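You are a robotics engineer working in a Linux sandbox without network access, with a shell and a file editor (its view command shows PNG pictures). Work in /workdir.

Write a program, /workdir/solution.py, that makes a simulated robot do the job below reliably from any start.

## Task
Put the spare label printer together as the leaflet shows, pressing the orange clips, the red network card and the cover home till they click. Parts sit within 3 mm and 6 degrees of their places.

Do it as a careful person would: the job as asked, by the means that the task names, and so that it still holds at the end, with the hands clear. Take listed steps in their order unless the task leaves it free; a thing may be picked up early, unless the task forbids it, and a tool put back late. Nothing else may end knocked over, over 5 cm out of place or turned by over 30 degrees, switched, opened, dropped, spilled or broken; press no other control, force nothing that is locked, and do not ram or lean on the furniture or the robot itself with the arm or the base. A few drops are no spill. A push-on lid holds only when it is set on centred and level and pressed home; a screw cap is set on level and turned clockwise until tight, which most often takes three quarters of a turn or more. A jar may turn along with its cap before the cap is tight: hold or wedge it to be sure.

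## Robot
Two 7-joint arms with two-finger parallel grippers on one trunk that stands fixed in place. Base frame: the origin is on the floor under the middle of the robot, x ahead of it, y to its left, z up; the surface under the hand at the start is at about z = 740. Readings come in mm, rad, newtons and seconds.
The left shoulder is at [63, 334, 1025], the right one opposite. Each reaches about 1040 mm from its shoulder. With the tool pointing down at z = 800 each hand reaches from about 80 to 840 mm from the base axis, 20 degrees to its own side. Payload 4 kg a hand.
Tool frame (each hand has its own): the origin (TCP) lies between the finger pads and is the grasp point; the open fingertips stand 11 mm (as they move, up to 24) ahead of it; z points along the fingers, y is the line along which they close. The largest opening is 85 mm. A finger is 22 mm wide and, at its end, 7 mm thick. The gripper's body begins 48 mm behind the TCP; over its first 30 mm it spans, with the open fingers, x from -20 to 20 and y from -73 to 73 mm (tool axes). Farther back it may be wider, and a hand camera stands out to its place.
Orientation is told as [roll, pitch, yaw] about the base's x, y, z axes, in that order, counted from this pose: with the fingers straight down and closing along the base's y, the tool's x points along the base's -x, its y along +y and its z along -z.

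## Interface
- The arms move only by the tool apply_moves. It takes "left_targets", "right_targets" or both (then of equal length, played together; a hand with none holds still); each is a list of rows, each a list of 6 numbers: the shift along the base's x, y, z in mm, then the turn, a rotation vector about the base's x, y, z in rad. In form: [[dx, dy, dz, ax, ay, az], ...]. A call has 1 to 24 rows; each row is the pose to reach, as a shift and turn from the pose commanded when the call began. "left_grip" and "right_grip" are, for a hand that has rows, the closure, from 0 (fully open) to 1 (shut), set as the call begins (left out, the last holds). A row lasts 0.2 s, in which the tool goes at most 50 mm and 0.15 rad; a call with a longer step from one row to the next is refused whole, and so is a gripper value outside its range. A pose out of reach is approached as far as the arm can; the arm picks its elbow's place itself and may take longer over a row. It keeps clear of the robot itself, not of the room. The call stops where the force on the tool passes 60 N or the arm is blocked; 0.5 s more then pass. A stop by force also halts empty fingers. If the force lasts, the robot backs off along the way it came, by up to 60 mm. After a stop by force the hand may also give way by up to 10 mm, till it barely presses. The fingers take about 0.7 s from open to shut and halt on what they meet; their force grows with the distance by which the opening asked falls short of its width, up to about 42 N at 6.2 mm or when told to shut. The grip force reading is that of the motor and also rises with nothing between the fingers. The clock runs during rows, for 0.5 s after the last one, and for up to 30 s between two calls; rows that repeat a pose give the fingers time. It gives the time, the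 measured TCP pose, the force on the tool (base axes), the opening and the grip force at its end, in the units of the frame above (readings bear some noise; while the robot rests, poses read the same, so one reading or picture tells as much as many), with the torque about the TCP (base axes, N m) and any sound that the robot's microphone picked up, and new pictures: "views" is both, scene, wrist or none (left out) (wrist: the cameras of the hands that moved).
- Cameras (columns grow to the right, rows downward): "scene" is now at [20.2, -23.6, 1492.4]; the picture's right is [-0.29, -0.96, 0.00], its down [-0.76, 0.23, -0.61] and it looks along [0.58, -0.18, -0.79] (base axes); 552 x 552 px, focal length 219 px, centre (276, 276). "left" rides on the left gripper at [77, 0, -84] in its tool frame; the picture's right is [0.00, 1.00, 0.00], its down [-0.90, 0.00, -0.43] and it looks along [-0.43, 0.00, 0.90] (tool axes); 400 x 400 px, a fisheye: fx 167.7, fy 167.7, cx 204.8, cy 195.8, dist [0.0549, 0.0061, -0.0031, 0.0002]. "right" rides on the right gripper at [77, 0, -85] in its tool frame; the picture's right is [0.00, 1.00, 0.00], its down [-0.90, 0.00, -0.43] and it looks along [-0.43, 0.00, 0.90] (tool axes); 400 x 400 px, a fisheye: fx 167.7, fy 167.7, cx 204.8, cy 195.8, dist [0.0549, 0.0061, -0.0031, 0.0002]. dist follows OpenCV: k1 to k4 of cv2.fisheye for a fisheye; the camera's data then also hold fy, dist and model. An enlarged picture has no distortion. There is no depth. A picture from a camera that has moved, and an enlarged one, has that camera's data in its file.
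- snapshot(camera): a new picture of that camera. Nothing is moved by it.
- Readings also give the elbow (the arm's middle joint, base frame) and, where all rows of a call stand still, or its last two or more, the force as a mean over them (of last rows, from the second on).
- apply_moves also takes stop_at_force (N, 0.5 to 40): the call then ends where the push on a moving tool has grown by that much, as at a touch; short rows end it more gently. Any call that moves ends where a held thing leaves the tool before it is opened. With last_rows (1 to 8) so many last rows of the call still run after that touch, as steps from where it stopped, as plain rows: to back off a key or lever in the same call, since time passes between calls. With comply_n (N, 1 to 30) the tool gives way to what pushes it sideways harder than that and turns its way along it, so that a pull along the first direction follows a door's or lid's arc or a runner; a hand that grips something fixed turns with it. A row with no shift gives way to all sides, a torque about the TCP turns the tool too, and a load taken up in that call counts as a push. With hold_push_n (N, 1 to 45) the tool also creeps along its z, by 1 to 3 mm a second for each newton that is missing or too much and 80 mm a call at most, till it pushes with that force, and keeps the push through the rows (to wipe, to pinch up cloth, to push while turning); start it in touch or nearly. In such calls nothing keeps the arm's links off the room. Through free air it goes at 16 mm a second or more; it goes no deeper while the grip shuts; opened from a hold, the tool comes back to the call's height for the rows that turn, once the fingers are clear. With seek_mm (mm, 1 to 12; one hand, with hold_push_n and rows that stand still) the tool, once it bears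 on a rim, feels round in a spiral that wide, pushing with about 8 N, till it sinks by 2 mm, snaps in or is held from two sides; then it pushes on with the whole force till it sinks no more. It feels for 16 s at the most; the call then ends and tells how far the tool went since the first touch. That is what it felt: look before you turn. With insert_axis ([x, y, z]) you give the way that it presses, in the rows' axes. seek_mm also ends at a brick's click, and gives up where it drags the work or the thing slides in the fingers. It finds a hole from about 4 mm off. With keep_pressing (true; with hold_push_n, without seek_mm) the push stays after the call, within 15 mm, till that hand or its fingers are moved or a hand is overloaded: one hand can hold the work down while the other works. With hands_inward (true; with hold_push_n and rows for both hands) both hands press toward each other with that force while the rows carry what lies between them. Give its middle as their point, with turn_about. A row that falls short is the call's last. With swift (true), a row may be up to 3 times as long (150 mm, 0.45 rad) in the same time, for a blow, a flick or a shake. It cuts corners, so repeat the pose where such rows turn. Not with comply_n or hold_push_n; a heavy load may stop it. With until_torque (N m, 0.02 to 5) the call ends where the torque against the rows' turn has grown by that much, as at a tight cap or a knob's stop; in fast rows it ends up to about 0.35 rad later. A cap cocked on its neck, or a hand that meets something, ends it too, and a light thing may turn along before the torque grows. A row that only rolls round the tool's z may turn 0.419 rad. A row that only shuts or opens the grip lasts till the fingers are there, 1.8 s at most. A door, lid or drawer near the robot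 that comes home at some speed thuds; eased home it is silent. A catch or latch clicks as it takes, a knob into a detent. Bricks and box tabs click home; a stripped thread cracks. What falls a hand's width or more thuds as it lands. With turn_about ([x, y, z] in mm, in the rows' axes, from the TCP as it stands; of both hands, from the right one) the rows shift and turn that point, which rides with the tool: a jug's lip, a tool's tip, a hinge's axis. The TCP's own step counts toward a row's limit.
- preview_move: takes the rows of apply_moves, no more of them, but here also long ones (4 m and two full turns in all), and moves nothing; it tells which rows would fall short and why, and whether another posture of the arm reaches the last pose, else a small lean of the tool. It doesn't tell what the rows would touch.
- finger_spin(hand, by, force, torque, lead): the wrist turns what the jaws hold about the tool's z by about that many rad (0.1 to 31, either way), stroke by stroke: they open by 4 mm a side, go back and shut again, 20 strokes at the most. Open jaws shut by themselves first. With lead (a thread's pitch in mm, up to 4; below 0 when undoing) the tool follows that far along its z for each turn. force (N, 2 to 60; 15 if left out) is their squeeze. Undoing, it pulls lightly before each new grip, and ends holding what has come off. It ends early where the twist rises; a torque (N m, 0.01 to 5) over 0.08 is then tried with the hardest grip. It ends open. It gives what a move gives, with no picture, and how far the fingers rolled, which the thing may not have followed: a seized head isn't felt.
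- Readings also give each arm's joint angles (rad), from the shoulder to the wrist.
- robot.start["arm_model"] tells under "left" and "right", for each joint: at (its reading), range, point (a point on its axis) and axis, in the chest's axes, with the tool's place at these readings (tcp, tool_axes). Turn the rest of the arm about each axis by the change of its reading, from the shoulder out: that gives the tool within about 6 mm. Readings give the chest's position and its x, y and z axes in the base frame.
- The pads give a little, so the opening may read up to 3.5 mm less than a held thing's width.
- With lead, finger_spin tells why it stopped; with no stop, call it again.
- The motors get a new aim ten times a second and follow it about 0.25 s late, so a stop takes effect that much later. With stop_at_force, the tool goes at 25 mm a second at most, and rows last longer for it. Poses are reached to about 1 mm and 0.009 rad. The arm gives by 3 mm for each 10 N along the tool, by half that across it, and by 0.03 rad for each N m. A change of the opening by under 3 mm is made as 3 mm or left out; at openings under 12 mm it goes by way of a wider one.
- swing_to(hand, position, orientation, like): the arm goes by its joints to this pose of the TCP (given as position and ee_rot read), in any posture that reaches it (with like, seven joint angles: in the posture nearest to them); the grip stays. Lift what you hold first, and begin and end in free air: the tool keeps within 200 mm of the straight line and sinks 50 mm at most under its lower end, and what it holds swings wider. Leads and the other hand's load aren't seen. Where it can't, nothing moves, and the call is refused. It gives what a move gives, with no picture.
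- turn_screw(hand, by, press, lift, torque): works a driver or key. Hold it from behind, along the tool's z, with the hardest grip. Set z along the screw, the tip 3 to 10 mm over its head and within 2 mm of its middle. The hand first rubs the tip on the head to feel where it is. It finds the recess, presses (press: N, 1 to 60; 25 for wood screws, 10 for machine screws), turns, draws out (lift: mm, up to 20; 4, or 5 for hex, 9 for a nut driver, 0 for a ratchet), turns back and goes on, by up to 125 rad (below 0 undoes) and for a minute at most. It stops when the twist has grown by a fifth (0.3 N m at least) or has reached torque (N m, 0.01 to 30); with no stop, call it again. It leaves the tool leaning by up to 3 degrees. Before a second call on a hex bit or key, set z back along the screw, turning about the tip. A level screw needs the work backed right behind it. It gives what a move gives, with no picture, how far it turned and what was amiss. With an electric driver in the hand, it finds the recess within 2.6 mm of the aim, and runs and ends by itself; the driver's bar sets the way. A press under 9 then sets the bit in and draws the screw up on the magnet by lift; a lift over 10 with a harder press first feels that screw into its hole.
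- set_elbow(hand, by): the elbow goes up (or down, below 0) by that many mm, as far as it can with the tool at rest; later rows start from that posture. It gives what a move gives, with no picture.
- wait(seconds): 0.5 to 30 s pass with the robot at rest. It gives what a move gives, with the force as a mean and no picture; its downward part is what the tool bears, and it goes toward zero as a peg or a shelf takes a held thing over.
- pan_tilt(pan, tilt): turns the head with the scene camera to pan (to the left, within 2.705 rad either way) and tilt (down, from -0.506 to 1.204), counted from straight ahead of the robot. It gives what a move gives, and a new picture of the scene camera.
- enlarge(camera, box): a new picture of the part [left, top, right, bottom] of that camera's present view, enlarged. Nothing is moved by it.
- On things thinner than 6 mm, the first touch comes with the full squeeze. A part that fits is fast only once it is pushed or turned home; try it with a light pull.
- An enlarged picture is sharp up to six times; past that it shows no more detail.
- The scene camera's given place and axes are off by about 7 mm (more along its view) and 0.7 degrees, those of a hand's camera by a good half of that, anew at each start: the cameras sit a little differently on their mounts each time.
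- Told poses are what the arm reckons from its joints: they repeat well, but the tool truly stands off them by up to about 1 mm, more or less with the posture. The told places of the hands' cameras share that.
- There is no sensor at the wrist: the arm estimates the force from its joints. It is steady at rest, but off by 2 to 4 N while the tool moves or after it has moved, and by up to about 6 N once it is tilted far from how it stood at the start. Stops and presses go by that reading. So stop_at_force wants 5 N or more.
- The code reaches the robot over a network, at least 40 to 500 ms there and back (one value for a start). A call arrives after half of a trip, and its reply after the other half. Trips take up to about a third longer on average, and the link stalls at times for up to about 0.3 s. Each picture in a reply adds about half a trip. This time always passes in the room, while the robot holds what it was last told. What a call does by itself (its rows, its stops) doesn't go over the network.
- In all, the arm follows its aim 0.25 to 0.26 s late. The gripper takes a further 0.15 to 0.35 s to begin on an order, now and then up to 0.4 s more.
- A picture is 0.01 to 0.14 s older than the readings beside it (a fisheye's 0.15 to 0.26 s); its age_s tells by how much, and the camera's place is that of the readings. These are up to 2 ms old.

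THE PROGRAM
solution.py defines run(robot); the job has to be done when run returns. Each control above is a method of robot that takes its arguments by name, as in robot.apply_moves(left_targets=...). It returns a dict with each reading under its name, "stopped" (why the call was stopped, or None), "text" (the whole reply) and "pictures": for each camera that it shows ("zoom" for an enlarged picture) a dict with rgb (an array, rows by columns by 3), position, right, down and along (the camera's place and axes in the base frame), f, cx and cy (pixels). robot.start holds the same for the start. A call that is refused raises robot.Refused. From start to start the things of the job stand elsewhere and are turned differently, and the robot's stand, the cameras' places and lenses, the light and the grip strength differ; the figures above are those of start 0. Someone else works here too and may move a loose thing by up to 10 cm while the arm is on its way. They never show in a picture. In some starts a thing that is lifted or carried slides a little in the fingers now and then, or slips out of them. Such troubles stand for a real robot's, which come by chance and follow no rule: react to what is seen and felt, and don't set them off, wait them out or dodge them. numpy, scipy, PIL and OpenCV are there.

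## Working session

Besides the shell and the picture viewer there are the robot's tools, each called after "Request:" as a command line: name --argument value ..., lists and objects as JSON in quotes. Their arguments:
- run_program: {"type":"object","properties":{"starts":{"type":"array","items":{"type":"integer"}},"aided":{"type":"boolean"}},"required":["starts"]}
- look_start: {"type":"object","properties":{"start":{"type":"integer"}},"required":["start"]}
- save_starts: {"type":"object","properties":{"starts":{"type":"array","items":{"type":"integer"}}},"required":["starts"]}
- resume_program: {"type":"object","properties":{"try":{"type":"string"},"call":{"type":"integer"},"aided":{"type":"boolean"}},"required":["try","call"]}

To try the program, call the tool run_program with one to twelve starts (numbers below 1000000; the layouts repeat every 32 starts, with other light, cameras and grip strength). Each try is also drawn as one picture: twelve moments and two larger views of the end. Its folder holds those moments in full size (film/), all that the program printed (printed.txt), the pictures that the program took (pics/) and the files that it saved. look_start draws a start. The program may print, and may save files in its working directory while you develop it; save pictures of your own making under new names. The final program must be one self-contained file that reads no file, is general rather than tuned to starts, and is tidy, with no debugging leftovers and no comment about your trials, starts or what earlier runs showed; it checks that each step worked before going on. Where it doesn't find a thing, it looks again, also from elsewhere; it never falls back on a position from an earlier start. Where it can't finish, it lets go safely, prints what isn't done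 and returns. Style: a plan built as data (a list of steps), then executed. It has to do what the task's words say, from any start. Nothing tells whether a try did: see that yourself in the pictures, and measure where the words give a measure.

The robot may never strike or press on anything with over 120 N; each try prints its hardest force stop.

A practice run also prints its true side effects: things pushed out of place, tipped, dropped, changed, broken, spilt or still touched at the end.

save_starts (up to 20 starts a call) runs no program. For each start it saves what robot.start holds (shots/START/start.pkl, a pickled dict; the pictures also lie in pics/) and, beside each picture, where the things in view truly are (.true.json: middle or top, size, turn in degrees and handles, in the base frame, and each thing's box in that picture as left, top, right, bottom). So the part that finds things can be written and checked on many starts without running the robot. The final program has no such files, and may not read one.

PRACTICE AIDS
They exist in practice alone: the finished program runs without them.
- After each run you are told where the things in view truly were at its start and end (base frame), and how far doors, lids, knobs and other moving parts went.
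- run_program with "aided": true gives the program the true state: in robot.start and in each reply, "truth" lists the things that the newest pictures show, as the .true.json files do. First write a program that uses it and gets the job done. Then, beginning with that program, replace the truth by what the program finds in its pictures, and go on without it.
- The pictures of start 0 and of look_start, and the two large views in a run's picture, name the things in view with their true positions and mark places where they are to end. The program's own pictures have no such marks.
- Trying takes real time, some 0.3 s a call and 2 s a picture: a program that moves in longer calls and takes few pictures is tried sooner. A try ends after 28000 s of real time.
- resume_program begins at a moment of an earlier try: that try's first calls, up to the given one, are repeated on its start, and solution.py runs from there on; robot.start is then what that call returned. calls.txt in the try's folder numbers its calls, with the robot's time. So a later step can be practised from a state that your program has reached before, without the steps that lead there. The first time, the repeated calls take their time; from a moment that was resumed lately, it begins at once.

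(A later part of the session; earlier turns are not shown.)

Request:
run_program --starts '[37,39,64,65,66,67]' --aided true

```text
start 37: the program ran to its end; ended at 4340 s after 2115 calls; force stops 0; side effects: none; picture: runs/032_start37/film.png
truly, at the start (base frame, mm): spare printer base middle [637.0, -326.0, 767.0], turned -87.0 degrees; platen roller middle [574.0, -124.0, 757.0], turned -2.0 degrees; print head middle [402.0, -332.0, 751.0], turned 124.0 degrees; peel bar middle [446.0, -99.0, 754.0], turned 134.0 degrees; narrow label roll middle [749.0, -133.0, 777.0], turned -2.0 degrees; roll guide middle [802.0, -9.0, 767.0], turned 111.0 degrees; roll guide middle [689.0, 2.0, 767.0], turned 172.0 degrees; battery pack middle [532.0, -537.0, 768.0], turned -156.0 degrees; bearing clip middle [418.0, -613.0, 748.0], turned -87.0 degrees; bearing clip middle [479.0, -367.0, 748.0], turned -108.0 degrees; network card middle [862.0, -69.0, 746.0], turned -22.0 degrees; spare printer cover middle [677.0, -557.0, 771.0], turned -104.0 degrees; thumb nut middle [515.0, 178.0, 748.0], turned 90.0 degrees; thumb nut middle [573.0, 178.0, 748.0], turned 90.0 degrees; thumb nut middle [515.0, 238.0, 748.0], turned 90.0 degrees; thumb nut middle [573.0, 238.0, 748.0], turned 90.0 degrees
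truly, at the end (base frame, mm): spare printer base middle [637.0, -326.0, 767.0], turned -87.0 degrees; platen roller middle [583.0, -328.0, 772.0], turned -177.0 degrees; print head middle [600.0, -328.0, 791.0], turned -87.0 degrees; peel bar middle [545.0, -332.0, 766.0], turned -87.0 degrees; narrow label roll middle [687.0, -323.0, 792.0], turned -177.0 degrees; roll guide middle [689.0, -360.0, 779.0], turned -87.0 degrees; roll guide middle [685.0, -287.0, 779.0], turned 93.0 degrees; battery pack middle [691.0, -384.0, 780.0], turned -87.0 degrees; bearing clip middle [580.0, -283.0, 789.0], turned -86.0 degrees; bearing clip middle [586.0, -375.0, 789.0], turned 93.0 degrees; network card middle [683.0, -261.0, 778.0], turned 94.0 degrees; spare printer cover middle [650.0, -325.0, 816.0], turned 93.0 degrees; thumb nut middle [515.0, 238.0, 748.0], turned 90.0 degrees; guide rail middle [640.0, 355.0, 756.0], turned 0.0 degrees; thumb nut middle [573.0, 238.0, 748.0], turned 90.0 degrees; guide rail middle [640.0, 303.0, 756.0], turned 0.0 degrees
The printer is put together. [1661 s real, 1124 in calls]

start 39: the program ran to its end; ended at 3725 s after 1977 calls; force stops 0; side effects: none; picture: runs/032_start39/film.png
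truly, at the start (base frame, mm): spare printer base middle [627.0, -355.0, 767.0], turned -89.0 degrees; platen roller middle [536.0, -48.0, 757.0], turned -5.0 degrees; print head middle [370.0, -327.0, 751.0], turned 9.0 degrees; peel bar middle [664.0, 86.0, 754.0], turned -49.0 degrees; narrow label roll middle [711.0, -65.0, 777.0], turned -5.0 degrees; roll guide middle [313.0, -15.0, 767.0], turned 120.0 degrees; roll guide middle [478.0, 92.0, 767.0], turned 154.0 degrees; battery pack middle [420.0, -546.0, 768.0], turned -8.0 degrees; bearing clip middle [427.0, -193.0, 748.0], turned 159.0 degrees; bearing clip middle [465.0, -432.0, 748.0], turned 159.0 degrees; network card middle [827.0, 70.0, 746.0], turned 118.0 degrees; spare printer cover middle [659.0, -675.0, 771.0], turned -161.0 degrees; thumb nut middle [515.0, 178.0, 748.0], turned 90.0 degrees; thumb nut middle [573.0, 178.0, 748.0], turned 90.0 degrees; parts board middle [636.0, -59.0, 746.0], turned -95.0 degrees; thumb nut middle [515.0, 238.0, 748.0], turned 90.0 degrees
truly, at the end (base frame, mm): spare printer base middle [627.0, -355.0, 767.0], turned -89.0 degrees; platen roller middle [573.0, -354.0, 772.0], turned 1.0 degrees; print head middle [591.0, -356.0, 791.0], turned -89.0 degrees; peel bar middle [535.0, -357.0, 766.0], turned -89.0 degrees; narrow label roll middle [678.0, -354.0, 792.0], turned 1.0 degrees; roll guide middle [677.0, -317.0, 779.0], turned 91.0 degrees; roll guide middle [679.0, -391.0, 779.0], turned -89.0 degrees; battery pack middle [679.0, -416.0, 780.0], turned 92.0 degrees; bearing clip middle [573.0, -310.0, 789.0], turned 91.0 degrees; bearing clip middle [574.0, -402.0, 789.0], turned -88.0 degrees; network card middle [676.0, -292.0, 778.0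], turned 91.0 degrees; spare printer cover middle [640.0, -354.0, 816.0], turned 91.0 degrees; thumb nut middle [515.0, 238.0, 748.0], turned 90.0 degrees; guide rail middle [640.0, 355.0, 756.0], turned 0.0 degrees; thumb nut middle [573.0, 238.0, 748.0], turned 90.0 degrees; guide rail middle [640.0, 303.0, 756.0], turned 0.0 degrees
print head: the head is no longer in the fingers
peel bar: the bar is not where it was
label roll: the roll slipped out of the fingers
network card: the card slipped out of the fingers
The printer is put together. [1532 s real, 985 in calls]

start 64: the program ran to its end; ended at 3872 s after 1886 calls; force stops 0; side effects: none; picture: runs/032_start64/film.png
truly, at the start (base frame, mm): spare printer base middle [616.0, -302.0, 767.0], turned -89.0 degrees; platen roller middle [529.0, -85.0, 757.0], turned -5.0 degrees; print head middle [811.0, 18.0, 751.0], turned 132.0 degrees; peel bar middle [398.0, -81.0, 754.0], turned 47.0 degrees; narrow label roll middle [703.0, -102.0, 777.0], turned -5.0 degrees; roll guide middle [661.0, 36.0, 767.0], turned -111.0 degrees; roll guide middle [686.0, 171.0, 767.0], turned -169.0 degrees; battery pack middle [392.0, -430.0, 768.0], turned 36.0 degrees; bearing clip middle [391.0, -301.0, 748.0], turned -101.0 degrees; bearing clip middle [667.0, -425.0, 748.0], turned -133.0 degrees; network card middle [537.0, 105.0, 746.0], turned 92.0 degrees; spare printer cover middle [687.0, -580.0, 771.0], turned 175.0 degrees; thumb nut middle [515.0, 178.0, 748.0], turned 90.0 degrees; thumb nut middle [573.0, 178.0, 748.0], turned 90.0 degrees; thumb nut middle [515.0, 238.0, 748.0], turned 90.0 degrees; parts board middle [629.0, -96.0, 746.0], turned -95.0 degrees
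truly, at the end (base frame, mm): spare printer base middle [616.0, -302.0, 767.0], turned -89.0 degrees; platen roller middle [562.0, -300.0, 772.0], turned 1.0 degrees; print head middle [579.0, -303.0, 791.0], turned -89.0 degrees; peel bar middle [524.0, -303.0, 766.0], turned -89.0 degrees; narrow label roll middle [666.0, -300.0, 792.0], turned 1.0 degrees; roll guide middle [665.0, -264.0, 779.0], turned 91.0 degrees; roll guide middle [667.0, -337.0, 779.0], turned -89.0 degrees; battery pack middle [667.0, -363.0, 780.0], turned 91.0 degrees; bearing clip middle [563.0, -349.0, 789.0], turned 91.0 degrees; network card middle [665.0, -239.0, 778.0], turned 91.0 degrees; spare printer cover middle [628.0, -301.0, 816.0], turned 91.0 degrees; thumb nut middle [515.0, 238.0, 748.0], turned 90.0 degrees; guide rail middle [640.0, 355.0, 756.0], turned 0.0 degrees; thumb nut middle [573.0, 238.0, 748.0], turned 90.0 degrees; guide rail middle [640.0, 303.0, 756.0], turned 0.0 degrees; thumb nut middle [515.0, 178.0, 748.0], turned 90.0 degrees
label roll: the roll has shifted too far in the fingers
network card: the card slipped out of the fingers
cover: the cover slipped out of the fingers
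The printer is put together. [1499 s real, 1009 in calls]

start 65: the program ran to its end; ended at 1994 s after 1112 calls; force stops 0; side effects: none; picture: runs/032_start65/film.png
truly, at the start (base frame, mm): spare printer base middle [654.0, -311.0, 767.0], turned -104.0 degrees; platen roller middle [566.0, -99.0, 757.0], turned 5.0 degrees; print head middle [392.0, -341.0, 751.0], turned -39.0 degrees; peel bar middle [468.0, 26.0, 754.0], turned -89.0 degrees; narrow label roll middle [741.0, -85.0, 777.0], turned 6.0 degrees; roll guide middle [647.0, 88.0, 767.0], turned -128.0 degrees; roll guide middle [409.0, -61.0, 767.0], turned -138.0 degrees; battery pack middle [489.0, -542.0, 768.0], turned -132.0 degrees; bearing clip middle [497.0, -332.0, 748.0], turned -178.0 degrees; bearing clip middle [614.0, -455.0, 748.0], turned 16.0 degrees; network card middle [457.0, 118.0, 746.0], turned -134.0 degrees; spare printer cover middle [704.0, -659.0, 771.0], turned 96.0 degrees; thumb nut middle [515.0, 178.0, 748.0], turned 90.0 degrees; thumb nut middle [573.0, 178.0, 748.0], turned 90.0 degrees; thumb nut middle [515.0, 238.0, 748.0], turned 90.0 degrees; thumb nut middle [573.0, 238.0, 748.0], turned 90.0 degrees
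truly, at the end (base frame, mm): spare printer base middle [651.0, -309.0, 767.0], turned -105.0 degrees; platen roller middle [600.0, -294.0, 772.0], turned -15.0 degrees; print head middle [615.0, -301.0, 791.0], turned -105.0 degrees; peel bar middle [563.0, -286.0, 766.0], turned 76.0 degrees; narrow label roll middle [700.0, -322.0, 792.0], turned 165.0 degrees; roll guide middle [691.0, -357.0, 779.0], turned -104.0 degrees; roll guide middle [709.0, -287.0, 779.0], turned 75.0 degrees; battery pack middle [684.0, -382.0, 780.0], turned 75.0 degrees; bearing clip middle [611.0, -251.0, 789.0], turned -104.0 degrees; bearing clip middle [587.0, -340.0, 789.0], turned 75.0 degrees; network card middle [715.0, -262.0, 778.0], turned 76.0 degrees; spare printer cover middle [663.0, -313.0, 816.0], turned 76.0 degrees; thumb nut middle [515.0, 238.0, 748.0], turned 90.0 degrees; guide rail middle [640.0, 355.0, 756.0], turned 0.0 degrees; thumb nut middle [573.0, 238.0, 748.0], turned 90.0 degrees; guide rail middle [640.0, 303.0, 756.0], turned 0.0 degrees
right clip: the clip is not where it was
print head: the head slipped out of the fingers
The printer is put together. [778 s real, 543 in calls]

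start 66: the program ran to its end; ended at 3475 s after 1487 calls; force stops 0; side effects: none; picture: runs/032_start66/film.png
truly, at the start (base frame, mm): spare printer base middle [602.0, -287.0, 767.0], turned -91.0 degrees; platen roller middle [516.0, -99.0, 757.0], turned 1.0 degrees; print head middle [414.0, -326.0, 751.0], turned 7.0 degrees; peel bar middle [430.0, -48.0, 754.0], turned 29.0 degrees; narrow label roll middle [691.0, -99.0, 777.0], turned 1.0 degrees; roll guide middle [376.0, 52.0, 767.0], turned -48.0 degrees; roll guide middle [819.0, -12.0, 767.0], turned -174.0 degrees; battery pack middle [756.0, -446.0, 768.0], turned 106.0 degrees; bearing clip middle [749.0, -286.0, 748.0], turned 157.0 degrees; bearing clip middle [576.0, -412.0, 748.0], turned 72.0 degrees; network card middle [726.0, 59.0, 746.0], turned 106.0 degrees; spare printer cover middle [612.0, -648.0, 771.0], turned -146.0 degrees; thumb nut middle [515.0, 178.0, 748.0], turned 90.0 degrees; thumb nut middle [573.0, 178.0, 748.0], turned 90.0 degrees; thumb nut middle [515.0, 238.0, 748.0], turned 90.0 degrees; thumb nut middle [573.0, 238.0, 748.0], turned 90.0 degrees
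truly, at the end (base frame, mm): spare printer base middle [602.0, -287.0, 767.0], turned -91.0 degrees; platen roller middle [548.0, -283.0, 772.0], turned -1.0 degrees; print head middle [552.0, -291.0, 794.0], turned -91.0 degrees; peel bar middle [430.0, -48.0, 754.0], turned 29.0 degrees; narrow label roll middle [691.0, -99.0, 777.0], turned 1.0 degrees; roll guide middle [376.0, 52.0, 767.0], turned -48.0 degrees; roll guide middle [819.0, -12.0, 767.0], turned -174.0 degrees; battery pack middle [756.0, -446.0, 768.0], turned 106.0 degrees; bearing clip middle [547.0, -332.0, 789.0], turned 89.0 degrees; bearing clip middle [549.0, -240.0, 789.0], turned -91.0 degrees; network card middle [726.0, 59.0, 746.0], turned 106.0 degrees; spare printer cover middle [612.0, -648.0, 771.0], turned -146.0 degrees; thumb nut middle [515.0, 238.0, 748.0], turned 90.0 degrees; guide rail middle [640.0, 355.0, 756.0], turned 0.0 degrees; thumb nut middle [573.0, 238.0, 748.0], turned 90.0 degrees; guide rail middle [640.0, 303.0, 756.0], turned 0.0 degrees
platen roller: the roller can't be taken where it lies
platen roller: no roller is in view
platen roller: no roller is in view
platen roller: the roller can't be taken where it lies
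platen roller: the roller is not where it was
platen roller: no roller is in view
platen roller: the roller can't be taken where it lies
Not done: platen roller, print head, peel bar, label roll, left guide, right guide, network card, battery, cover [2310 s real, 899 in calls]

start 67: the program ran to its end; ended at 2378 s after 1314 calls; force stops 0; side effects: none; picture: runs/032_start67/film.png
truly, at the start (base frame, mm): spare printer base middle [639.0, -377.0, 767.0], turned -92.0 degrees; platen roller middle [561.0, -84.0, 757.0], turned -22.0 degrees; print head middle [713.0, -42.0, 757.0], turned -115.0 degrees; peel bar middle [466.0, -338.0, 754.0], turned -27.0 degrees; narrow label roll middle [723.0, -152.0, 777.0], turned -22.0 degrees; roll guide middle [662.0, 111.0, 767.0], turned -111.0 degrees; roll guide middle [414.0, 11.0, 767.0], turned 12.0 degrees; battery pack middle [599.0, -701.0, 768.0], turned -166.0 degrees; bearing clip middle [530.0, -679.0, 748.0], turned 47.0 degrees; bearing clip middle [535.0, -531.0, 748.0], turned -108.0 degrees; network card middle [547.0, 66.0, 746.0], turned 118.0 degrees; spare printer cover middle [692.0, -565.0, 771.0], turned -91.0 degrees; thumb nut middle [515.0, 128.0, 748.0], turned 90.0 degrees; parts board middle [653.0, -124.0, 746.0], turned -112.0 degrees; thumb nut middle [573.0, 128.0, 748.0], turned 90.0 degrees; thumb nut middle [515.0, 188.0, 748.0], turned 90.0 degrees
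truly, at the end (base frame, mm): spare printer base middle [639.0, -377.0, 767.0], turned -92.0 degrees; platen roller middle [585.0, -372.0, 772.0], turned 179.0 degrees; print head middle [602.0, -376.0, 791.0], turned -92.0 degrees; peel bar middle [510.0, -344.0, 745.0], turned 95.0 degrees; narrow label roll middle [723.0, -152.0, 777.0], turned -22.0 degrees; roll guide middle [662.0, 111.0, 767.0], turned -111.0 degrees; roll guide middle [414.0, 11.0, 767.0], turned 12.0 degrees; battery pack middle [599.0, -701.0, 768.0], turned -166.0 degrees; bearing clip middle [584.0, -421.0, 789.0], turned 88.0 degrees; bearing clip middle [586.0, -329.0, 789.0], turned -92.0 degrees; network card middle [547.0, 66.0, 746.0], turned 118.0 degrees; spare printer cover middle [692.0, -565.0, 771.0], turned -91.0 degrees; guide rail middle [640.0, 305.0, 756.0], turned 0.0 degrees; thumb nut middle [515.0, 188.0, 748.0], turned 90.0 degrees; guide rail middle [640.0, 253.0, 756.0], turned 0.0 degrees; thumb nut middle [573.0, 188.0, 748.0], turned 90.0 degrees
peel bar: the bar can't be taken where it lies
peel bar: the bar can't be taken where it lies
peel bar: the bar can't be taken where it lies
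peel bar: the bar can't be taken where it lies
peel bar: the bar can't be taken where it lies
peel bar: the bar can't be taken where it lies
peel bar: the bar can't be taken where it lies
Not done: peel bar, label roll, left guide, right guide, network card, battery, cover [1932 s real, 615 in calls]
```

```bash
cd /workdir && cut -c1-220 runs/032_start66/log.txt | grep -v '^ *[0-9]* \(sight\|load\|base\) ' | sed -n '1,120p'
```

```text
      find base 9 0.29
    1 calibrate base 0.54 d [-2.0, 3.6, 0.0] a [-0.0, 0.0, -0.2]
      find board 0 0.38 [ 616. -100.  746.]
      find cover 1 0.52 [ 612. -648.  771.]
      find roll 1 0.61 [691. -99. 777.]
      find guide 1 0.53 [376.  52. 767.]
      find guide 1 0.47 [819. -12. 767.]
      find card 1 0.67 [725.  59. 746.]
      find head 1 0.54 [ 414. -326.  751.]
      find clip 1 0.54 [ 576. -412.  748.]
      find clip 1 0.44 [ 748. -286.  748.]
      find roller 1 0.53 [516. -98. 757.]
      find battery 1 0.41 [ 756. -445.  768.]
    1 examine battery 0.59 d [0.3, -0.2, -0.0] a [-0.0, -0.0, -0.4]
      find battery 1 0.10 [ 648. -353.  765.]
      find bar 1 0.39 [430. -48. 754.]
    1 examine bar 0.46 d [0.0, 0.7, -0.0] a [-0.0, 0.0, -0.3]
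      find bar 1 0.20 [ 192. -221.  754.]
    1 survey: [] 14 24865
platen roller direct right 3.8 16.0 (34, 26) [0. 1.] 0.0
    8 in roller 0.00 d [-0.3, 0.3, -0.7] a [-0.1, -0.1, -0.3]
    9 round base 0.54 d [0.1, 0.4, 0.0] a [-0.0, 0.0, 0.0]
    9 check 0.57 roller 0.57 d [-0.6, 0.6, 0.8] a [0.5, 0.1, -0.0]
left clip direct right 2.5 29.0 (47, 39) [0. 1.] 0.0
   16 in clip 0.00 d [-0.0, 0.3, 0.3] a [0.1, 0.2, -0.1]
      ! apply_moves 423.4 snap None
   16 pressed snap clip 0.00 d [-0.0, 0.7, -0.7] a [0.1, 0.2, 0.0]
   17 round base 0.54 d [-0.5, -0.0, -0.2] a [-0.0, 0.0, 0.1]
   17 check 0.51 clip 0.51 d [0.4, 0.1, 0.2] a [1.3, -1.5, -0.9]
right clip direct right 2.5 29.0 (47, 39) [0. 1.] 0.0
   24 in clip 0.00 d [-0.6, -0.2, 1.0] a [-0.0, 0.1, -0.0]
      ! apply_moves 526.2 snap None
   24 pressed snap clip 0.00 d [-1.0, -0.5, -0.4] a [-0.2, 0.0, 0.1]
   25 round base 0.54 d [-0.0, -0.3, -0.3] a [-0.0, 0.0, 0.1]
   25 check 0.54 clip 0.53 d [0.5, -0.1, -0.0] a [-1.3, -0.2, 1.9]
print head direct right 2.9 16.0 (34, 26) [0. 1.] 0.0
  DROP print head 28 mm short
print head: dropped on purpose
   29 calibrate base 0.53 d [0.3, -0.1, 0.0] a [-0.0, 0.0, -0.0]
      find head 1 0.07 [ 176. -519.  751.]
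      find head 1 0.06 [ 167. -227.  751.]
      find head 2 0.45 [ 848. -496.  750.]
   29 examine head 0.48 d [7.3, 1.5, -3.1] a [0.0, -11.7, -179.6]
      find head 2 0.24 [ 178. -484.  757.]
   29 audit 0.22 roller 0.18 d [-0.3, 3.2, 6.4] a [4.6, -4.4, 1.9]
platen roller: it has been knocked out of its place
      find roller 1 0.29 [ 562. -209.  749.]
   29 examine roller 0.22 d [1.6, -0.6, -2.5] a [0.0, 1.0, -0.5]
      find roller 1 0.16 [ 196. -444.  749.]
      find roller 2 0.29 [ 562. -209.  749.]
   29 examine roller 0.22 d [1.6, -0.6, -2.5] a [0.0, 1.0, -0.5]
      find roller 2 0.16 [ 196. -444.  749.]
      find roller 3 0.11 [ 590. -307.  758.]
      find roller 3 0.09 [ 681. -348.  748.]
      find roller 4 0.13 [ 560. -330.  746.]
   29 examine roller 0.14 d [0.7, 1.3, -0.8] a [-1.2, 0.1, 178.9]
      find roller 4 0.12 [ 655. -339.  745.]
   29 examine roller 0.12 d [-5.3, -3.0, 17.1] a [-70.7, 1.9, 161.4]
   29 survey: [('head', [848, -489, 754], [-0.0, -0.68, -0.74])] 13 23680
platen roller: no roller is in view
   30 calibrate base 0.53 d [0.0, 0.1, 0.0] a [0.0, 0.0, -0.1]
      find roller 1 0.31 [ 566. -209.  749.]
   30 examine roller 0.20 d [0.1, -0.3, -1.9] a [0.0, -0.7, 0.1]
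      find roller 1 0.27 [ 644. -210.  749.]
   30 examine roller 0.24 d [-19.1, 9.0, 41.7] a [0.0, -0.6, 0.1]
      find roller 2 0.31 [ 566. -209.  749.]
   30 examine roller 0.20 d [0.1, -0.3, -1.9] a [0.0, -0.7, 0.1]
      find roller 2 0.27 [ 644. -210.  749.]
   30 examine roller 0.24 d [-19.1, 9.0, 41.7] a [0.0, -0.6, 0.1]
      find roller 3 0.11 [ 590. -308.  760.]
      find roller 3 0.11 [ 671. -352.  752.]
      find roller 4 0.16 [516. 212. 820.]
   30 examine roller 0.04 d [49.9, 2.4, 6.0] a [-73.4, 29.6, 23.2]
      find roller 4 0.12 [ 649. -339.  751.]
   30 survey: [] 13 29819
platen roller: no roller is in view
   31 calibrate base 0.52 d [-0.0, 0.0, -0.0] a [0.0, -0.0, 0.0]
      find roller 1 0.28 [ 562. -209.  749.]
   31 examine roller 0.27 d [0.6, -0.4, -0.7] a [2.4, -0.0, 178.7]
      find roller 1 0.18 [ 648. -218.  749.]
   31 examine roller 0.20 d [2.3, -7.0, 2.3] a [-16.5, -0.3, -177.1]
      find roller 2 0.28 [ 562. -209.  749.]
   31 examine roller 0.27 d [0.6, -0.4, -0.7] a [2.4, -0.0, 178.7]
      find roller 2 0.18 [ 648. -218.  749.]
   31 examine roller 0.20 d [2.3, -7.0, 2.3] a [-16.5, -0.3, -177.1]
      find roller 3 0.11 [ 590. -311.  761.]
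      find roller 3 0.11 [ 684. -356.  756.]
      find roller 4 0.11 [578. 249. 713.]
      find roller 4 0.11 [ 640. -335.  749.]
   31 survey: [('roller', [563, -209, 748], [0.03, 0.0, 1.0])] 14 25801
platen roller: the roller can't be taken where it lies
   32 calibrate base 0.52 d [-0.1, -0.1, -0.0] a [-0.0, 0.0, 0.1]
      find roller 0 0.41 [ 563. -209.  748.]
   32 examine roller 0.20 d [-0.5, 0.6, -2.1] a [0.0, 2.5, 0.6]
      find roller 1 0.30 [ 564. -209.  749.]
   32 examine roller 0.21 d [-0.8, -0.7, -2.8] a [-1.1, 0.0, 179.4]
      find roller 1 0.24 [ 648. -210.  749.]
   32 examine roller 0.17 d [2.8, 1.1, -3.4] a [-1.4, 0.0, 179.9]
      find roller 2 0.30 [ 564. -209.  749.]
   32 examine roller 0.21 d [-0.8, -0.7, -2.8] a [-1.1, 0.0, 179.4]
      find roller 2 0.24 [ 648. -210.  749.]
   32 examine roller 0.17 d [2.8, 1.1, -3.4] a [-1.4, 0.0, 179.9]
      find roller 3 0.12 [ 587. -298.  789.]
      find roller 3 0.09 [ 687. -356.  740.]
      find roller 4 0.09 [581. 196. 694.]
      find roller 4 0.08 [ 647. -340.  768.]
   32 survey: [] 13 23250
platen roller: no roller is in view
   33 calibrate base 0.53 d [0.1, -0.0, 0.0] a [-0.0, 0.0, -0.1]
      find roller 0 0.45 [ 569. -209.  748.]
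   33 examine roller 0.19 d [1.6, 0.2, -1.6] a [-2.5, 0.0, -178.5]
      find roller 1 0.23 [ 564. -209.  749.]
   33 examine roller 0.22 d [27.4, -8.9, 40.5] a [-5.9, -0.0, -179.3]
      find roller 1 0.15 [ 194. -444.  749.]
      find roller 2 0.23 [ 564. -209.  749.]
   33 examine roller 0.22 d [27.4, -8.9, 40.5] a [-5.9, -0.0, -179.3]
      find roller 2 0.15 [ 194. -444.  749.]
      find roller 3 0.16 [ 669. -231.  753.]
   33 examine roller 0.23 d [-41.8, -18.0, -11.0] a [61.8, -79.2, -78.0]
      find roller 3 0.12 [ 591. -306.  753.]
```

```bash
cd /workdir && cut -c1-220 runs/032_start67/log.txt | grep -v '^ *[0-9]* \(sight\|load\|base\) ' | tail -60 | head -40; ls runs/032_start67/film
```

```text
peel bar direct right 2.0 10.0 (28, 20) [0. 1.] 0.0
  DROP peel bar 84 mm short
peel bar: dropped on purpose
   41 calibrate base 0.68 d [0.0, -0.0, -0.0] a [-0.0, -0.0, -0.1]
      find bar 1 0.15 [ 514. -346.  754.]
   41 examine bar 0.59 d [0.4, 8.7, -9.2] a [94.5, 0.1, -0.1]
      find bar 1 0.10 [544. 179. 754.]
   41 audit 0.73 head 0.73 d [0.4, -0.0, 0.4] a [2.3, -0.2, 0.0]
   41 survey: [('bar', [505, -346, 745], [-0.0, 1.0, -0.08])] 14 29325
peel bar via right 39.3 28.0 (66, 38) [0.59 0.81] -12.0
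peel bar: the fingers shut to 0 mm on the bar
   44 calibrate base 0.67 d [-0.1, -0.1, -0.0] a [0.0, 0.0, 0.0]
      find bar 0 0.55 [ 510. -344.  745.]
   44 examine bar 0.62 d [-0.1, 0.2, -0.1] a [-4.5, -0.1, 0.1]
   44 audit 0.73 head 0.73 d [0.4, -0.0, 0.3] a [2.3, -0.3, 0.0]
   44 survey: [('bar', [510, -344, 745], [0.0, 1.0, -0.0])] 14 32739
peel bar: the bar can't be taken where it lies
   45 calibrate base 0.68 d [0.0, 0.2, -0.0] a [0.0, -0.0, 0.0]
      find bar 0 0.54 [ 510. -344.  745.]
   45 examine bar 0.60 d [-0.2, -0.6, 0.2] a [4.5, -0.1, -0.6]
   45 audit 0.74 head 0.74 d [0.4, -0.0, 0.1] a [2.1, -0.2, 0.1]
   45 survey: [('bar', [510, -344, 744], [-0.01, 1.0, -0.08])] 14 31135
peel bar: the bar can't be taken where it lies
   46 calibrate base 0.67 d [-0.1, -0.1, -0.0] a [0.0, -0.0, -0.0]
      find bar 0 0.55 [ 510. -344.  744.]
   46 examine bar 0.58 d [-0.3, 0.6, -0.2] a [-4.5, -0.2, 0.6]
   46 audit 0.73 head 0.73 d [0.5, -0.0, 0.1] a [2.0, -0.1, 0.0]
   46 survey: [('bar', [510, -345, 745], [-0.0, 1.0, -0.0])] 14 30308
peel bar: the bar can't be taken where it lies
   47 calibrate base 0.66 d [0.1, 0.1, -0.0] a [-0.0, 0.0, -0.0]
      find bar 0 0.55 [ 511. -344.  745.]
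   47 examine bar 0.63 d [-0.1, 0.0, -0.6] a [-0.0, -0.5, -0.0]
   47 audit 0.73 head 0.73 d [0.4, -0.1, 0.2] a [2.3, -0.3, 0.1]
   47 survey: [('bar', [510, -344, 745], [0.0, 1.0, 0.0])] 14 33069
peel bar: the bar can't be taken where it lies
   48 calibrate base 0.67 d [0.0, -0.1, 0.0] a [-0.0, -0.0, 0.0]
      find bar 0 0.49 [ 510. -344.  745.]
   48 examine bar 0.60 d [0.0, 0.0, -0.2] a [-0.0, -0.5, -0.0]
   48 audit 0.75 head 0.74 d [0.4, -0.1, 0.1] a [2.3, -0.2, 0.0]
   48 survey: [('bar', [510, -344, 745], [-0.0, 1.0, -0.0])] 14 30898
00_0s.png
01_53s.png
02_121s.png
03_235s.png
04_365s.png
05_565s.png
06_771s.png
07_1007s.png
08_1247s.png
09_1582s.png
10_1959s.png
11_2378s.png
```

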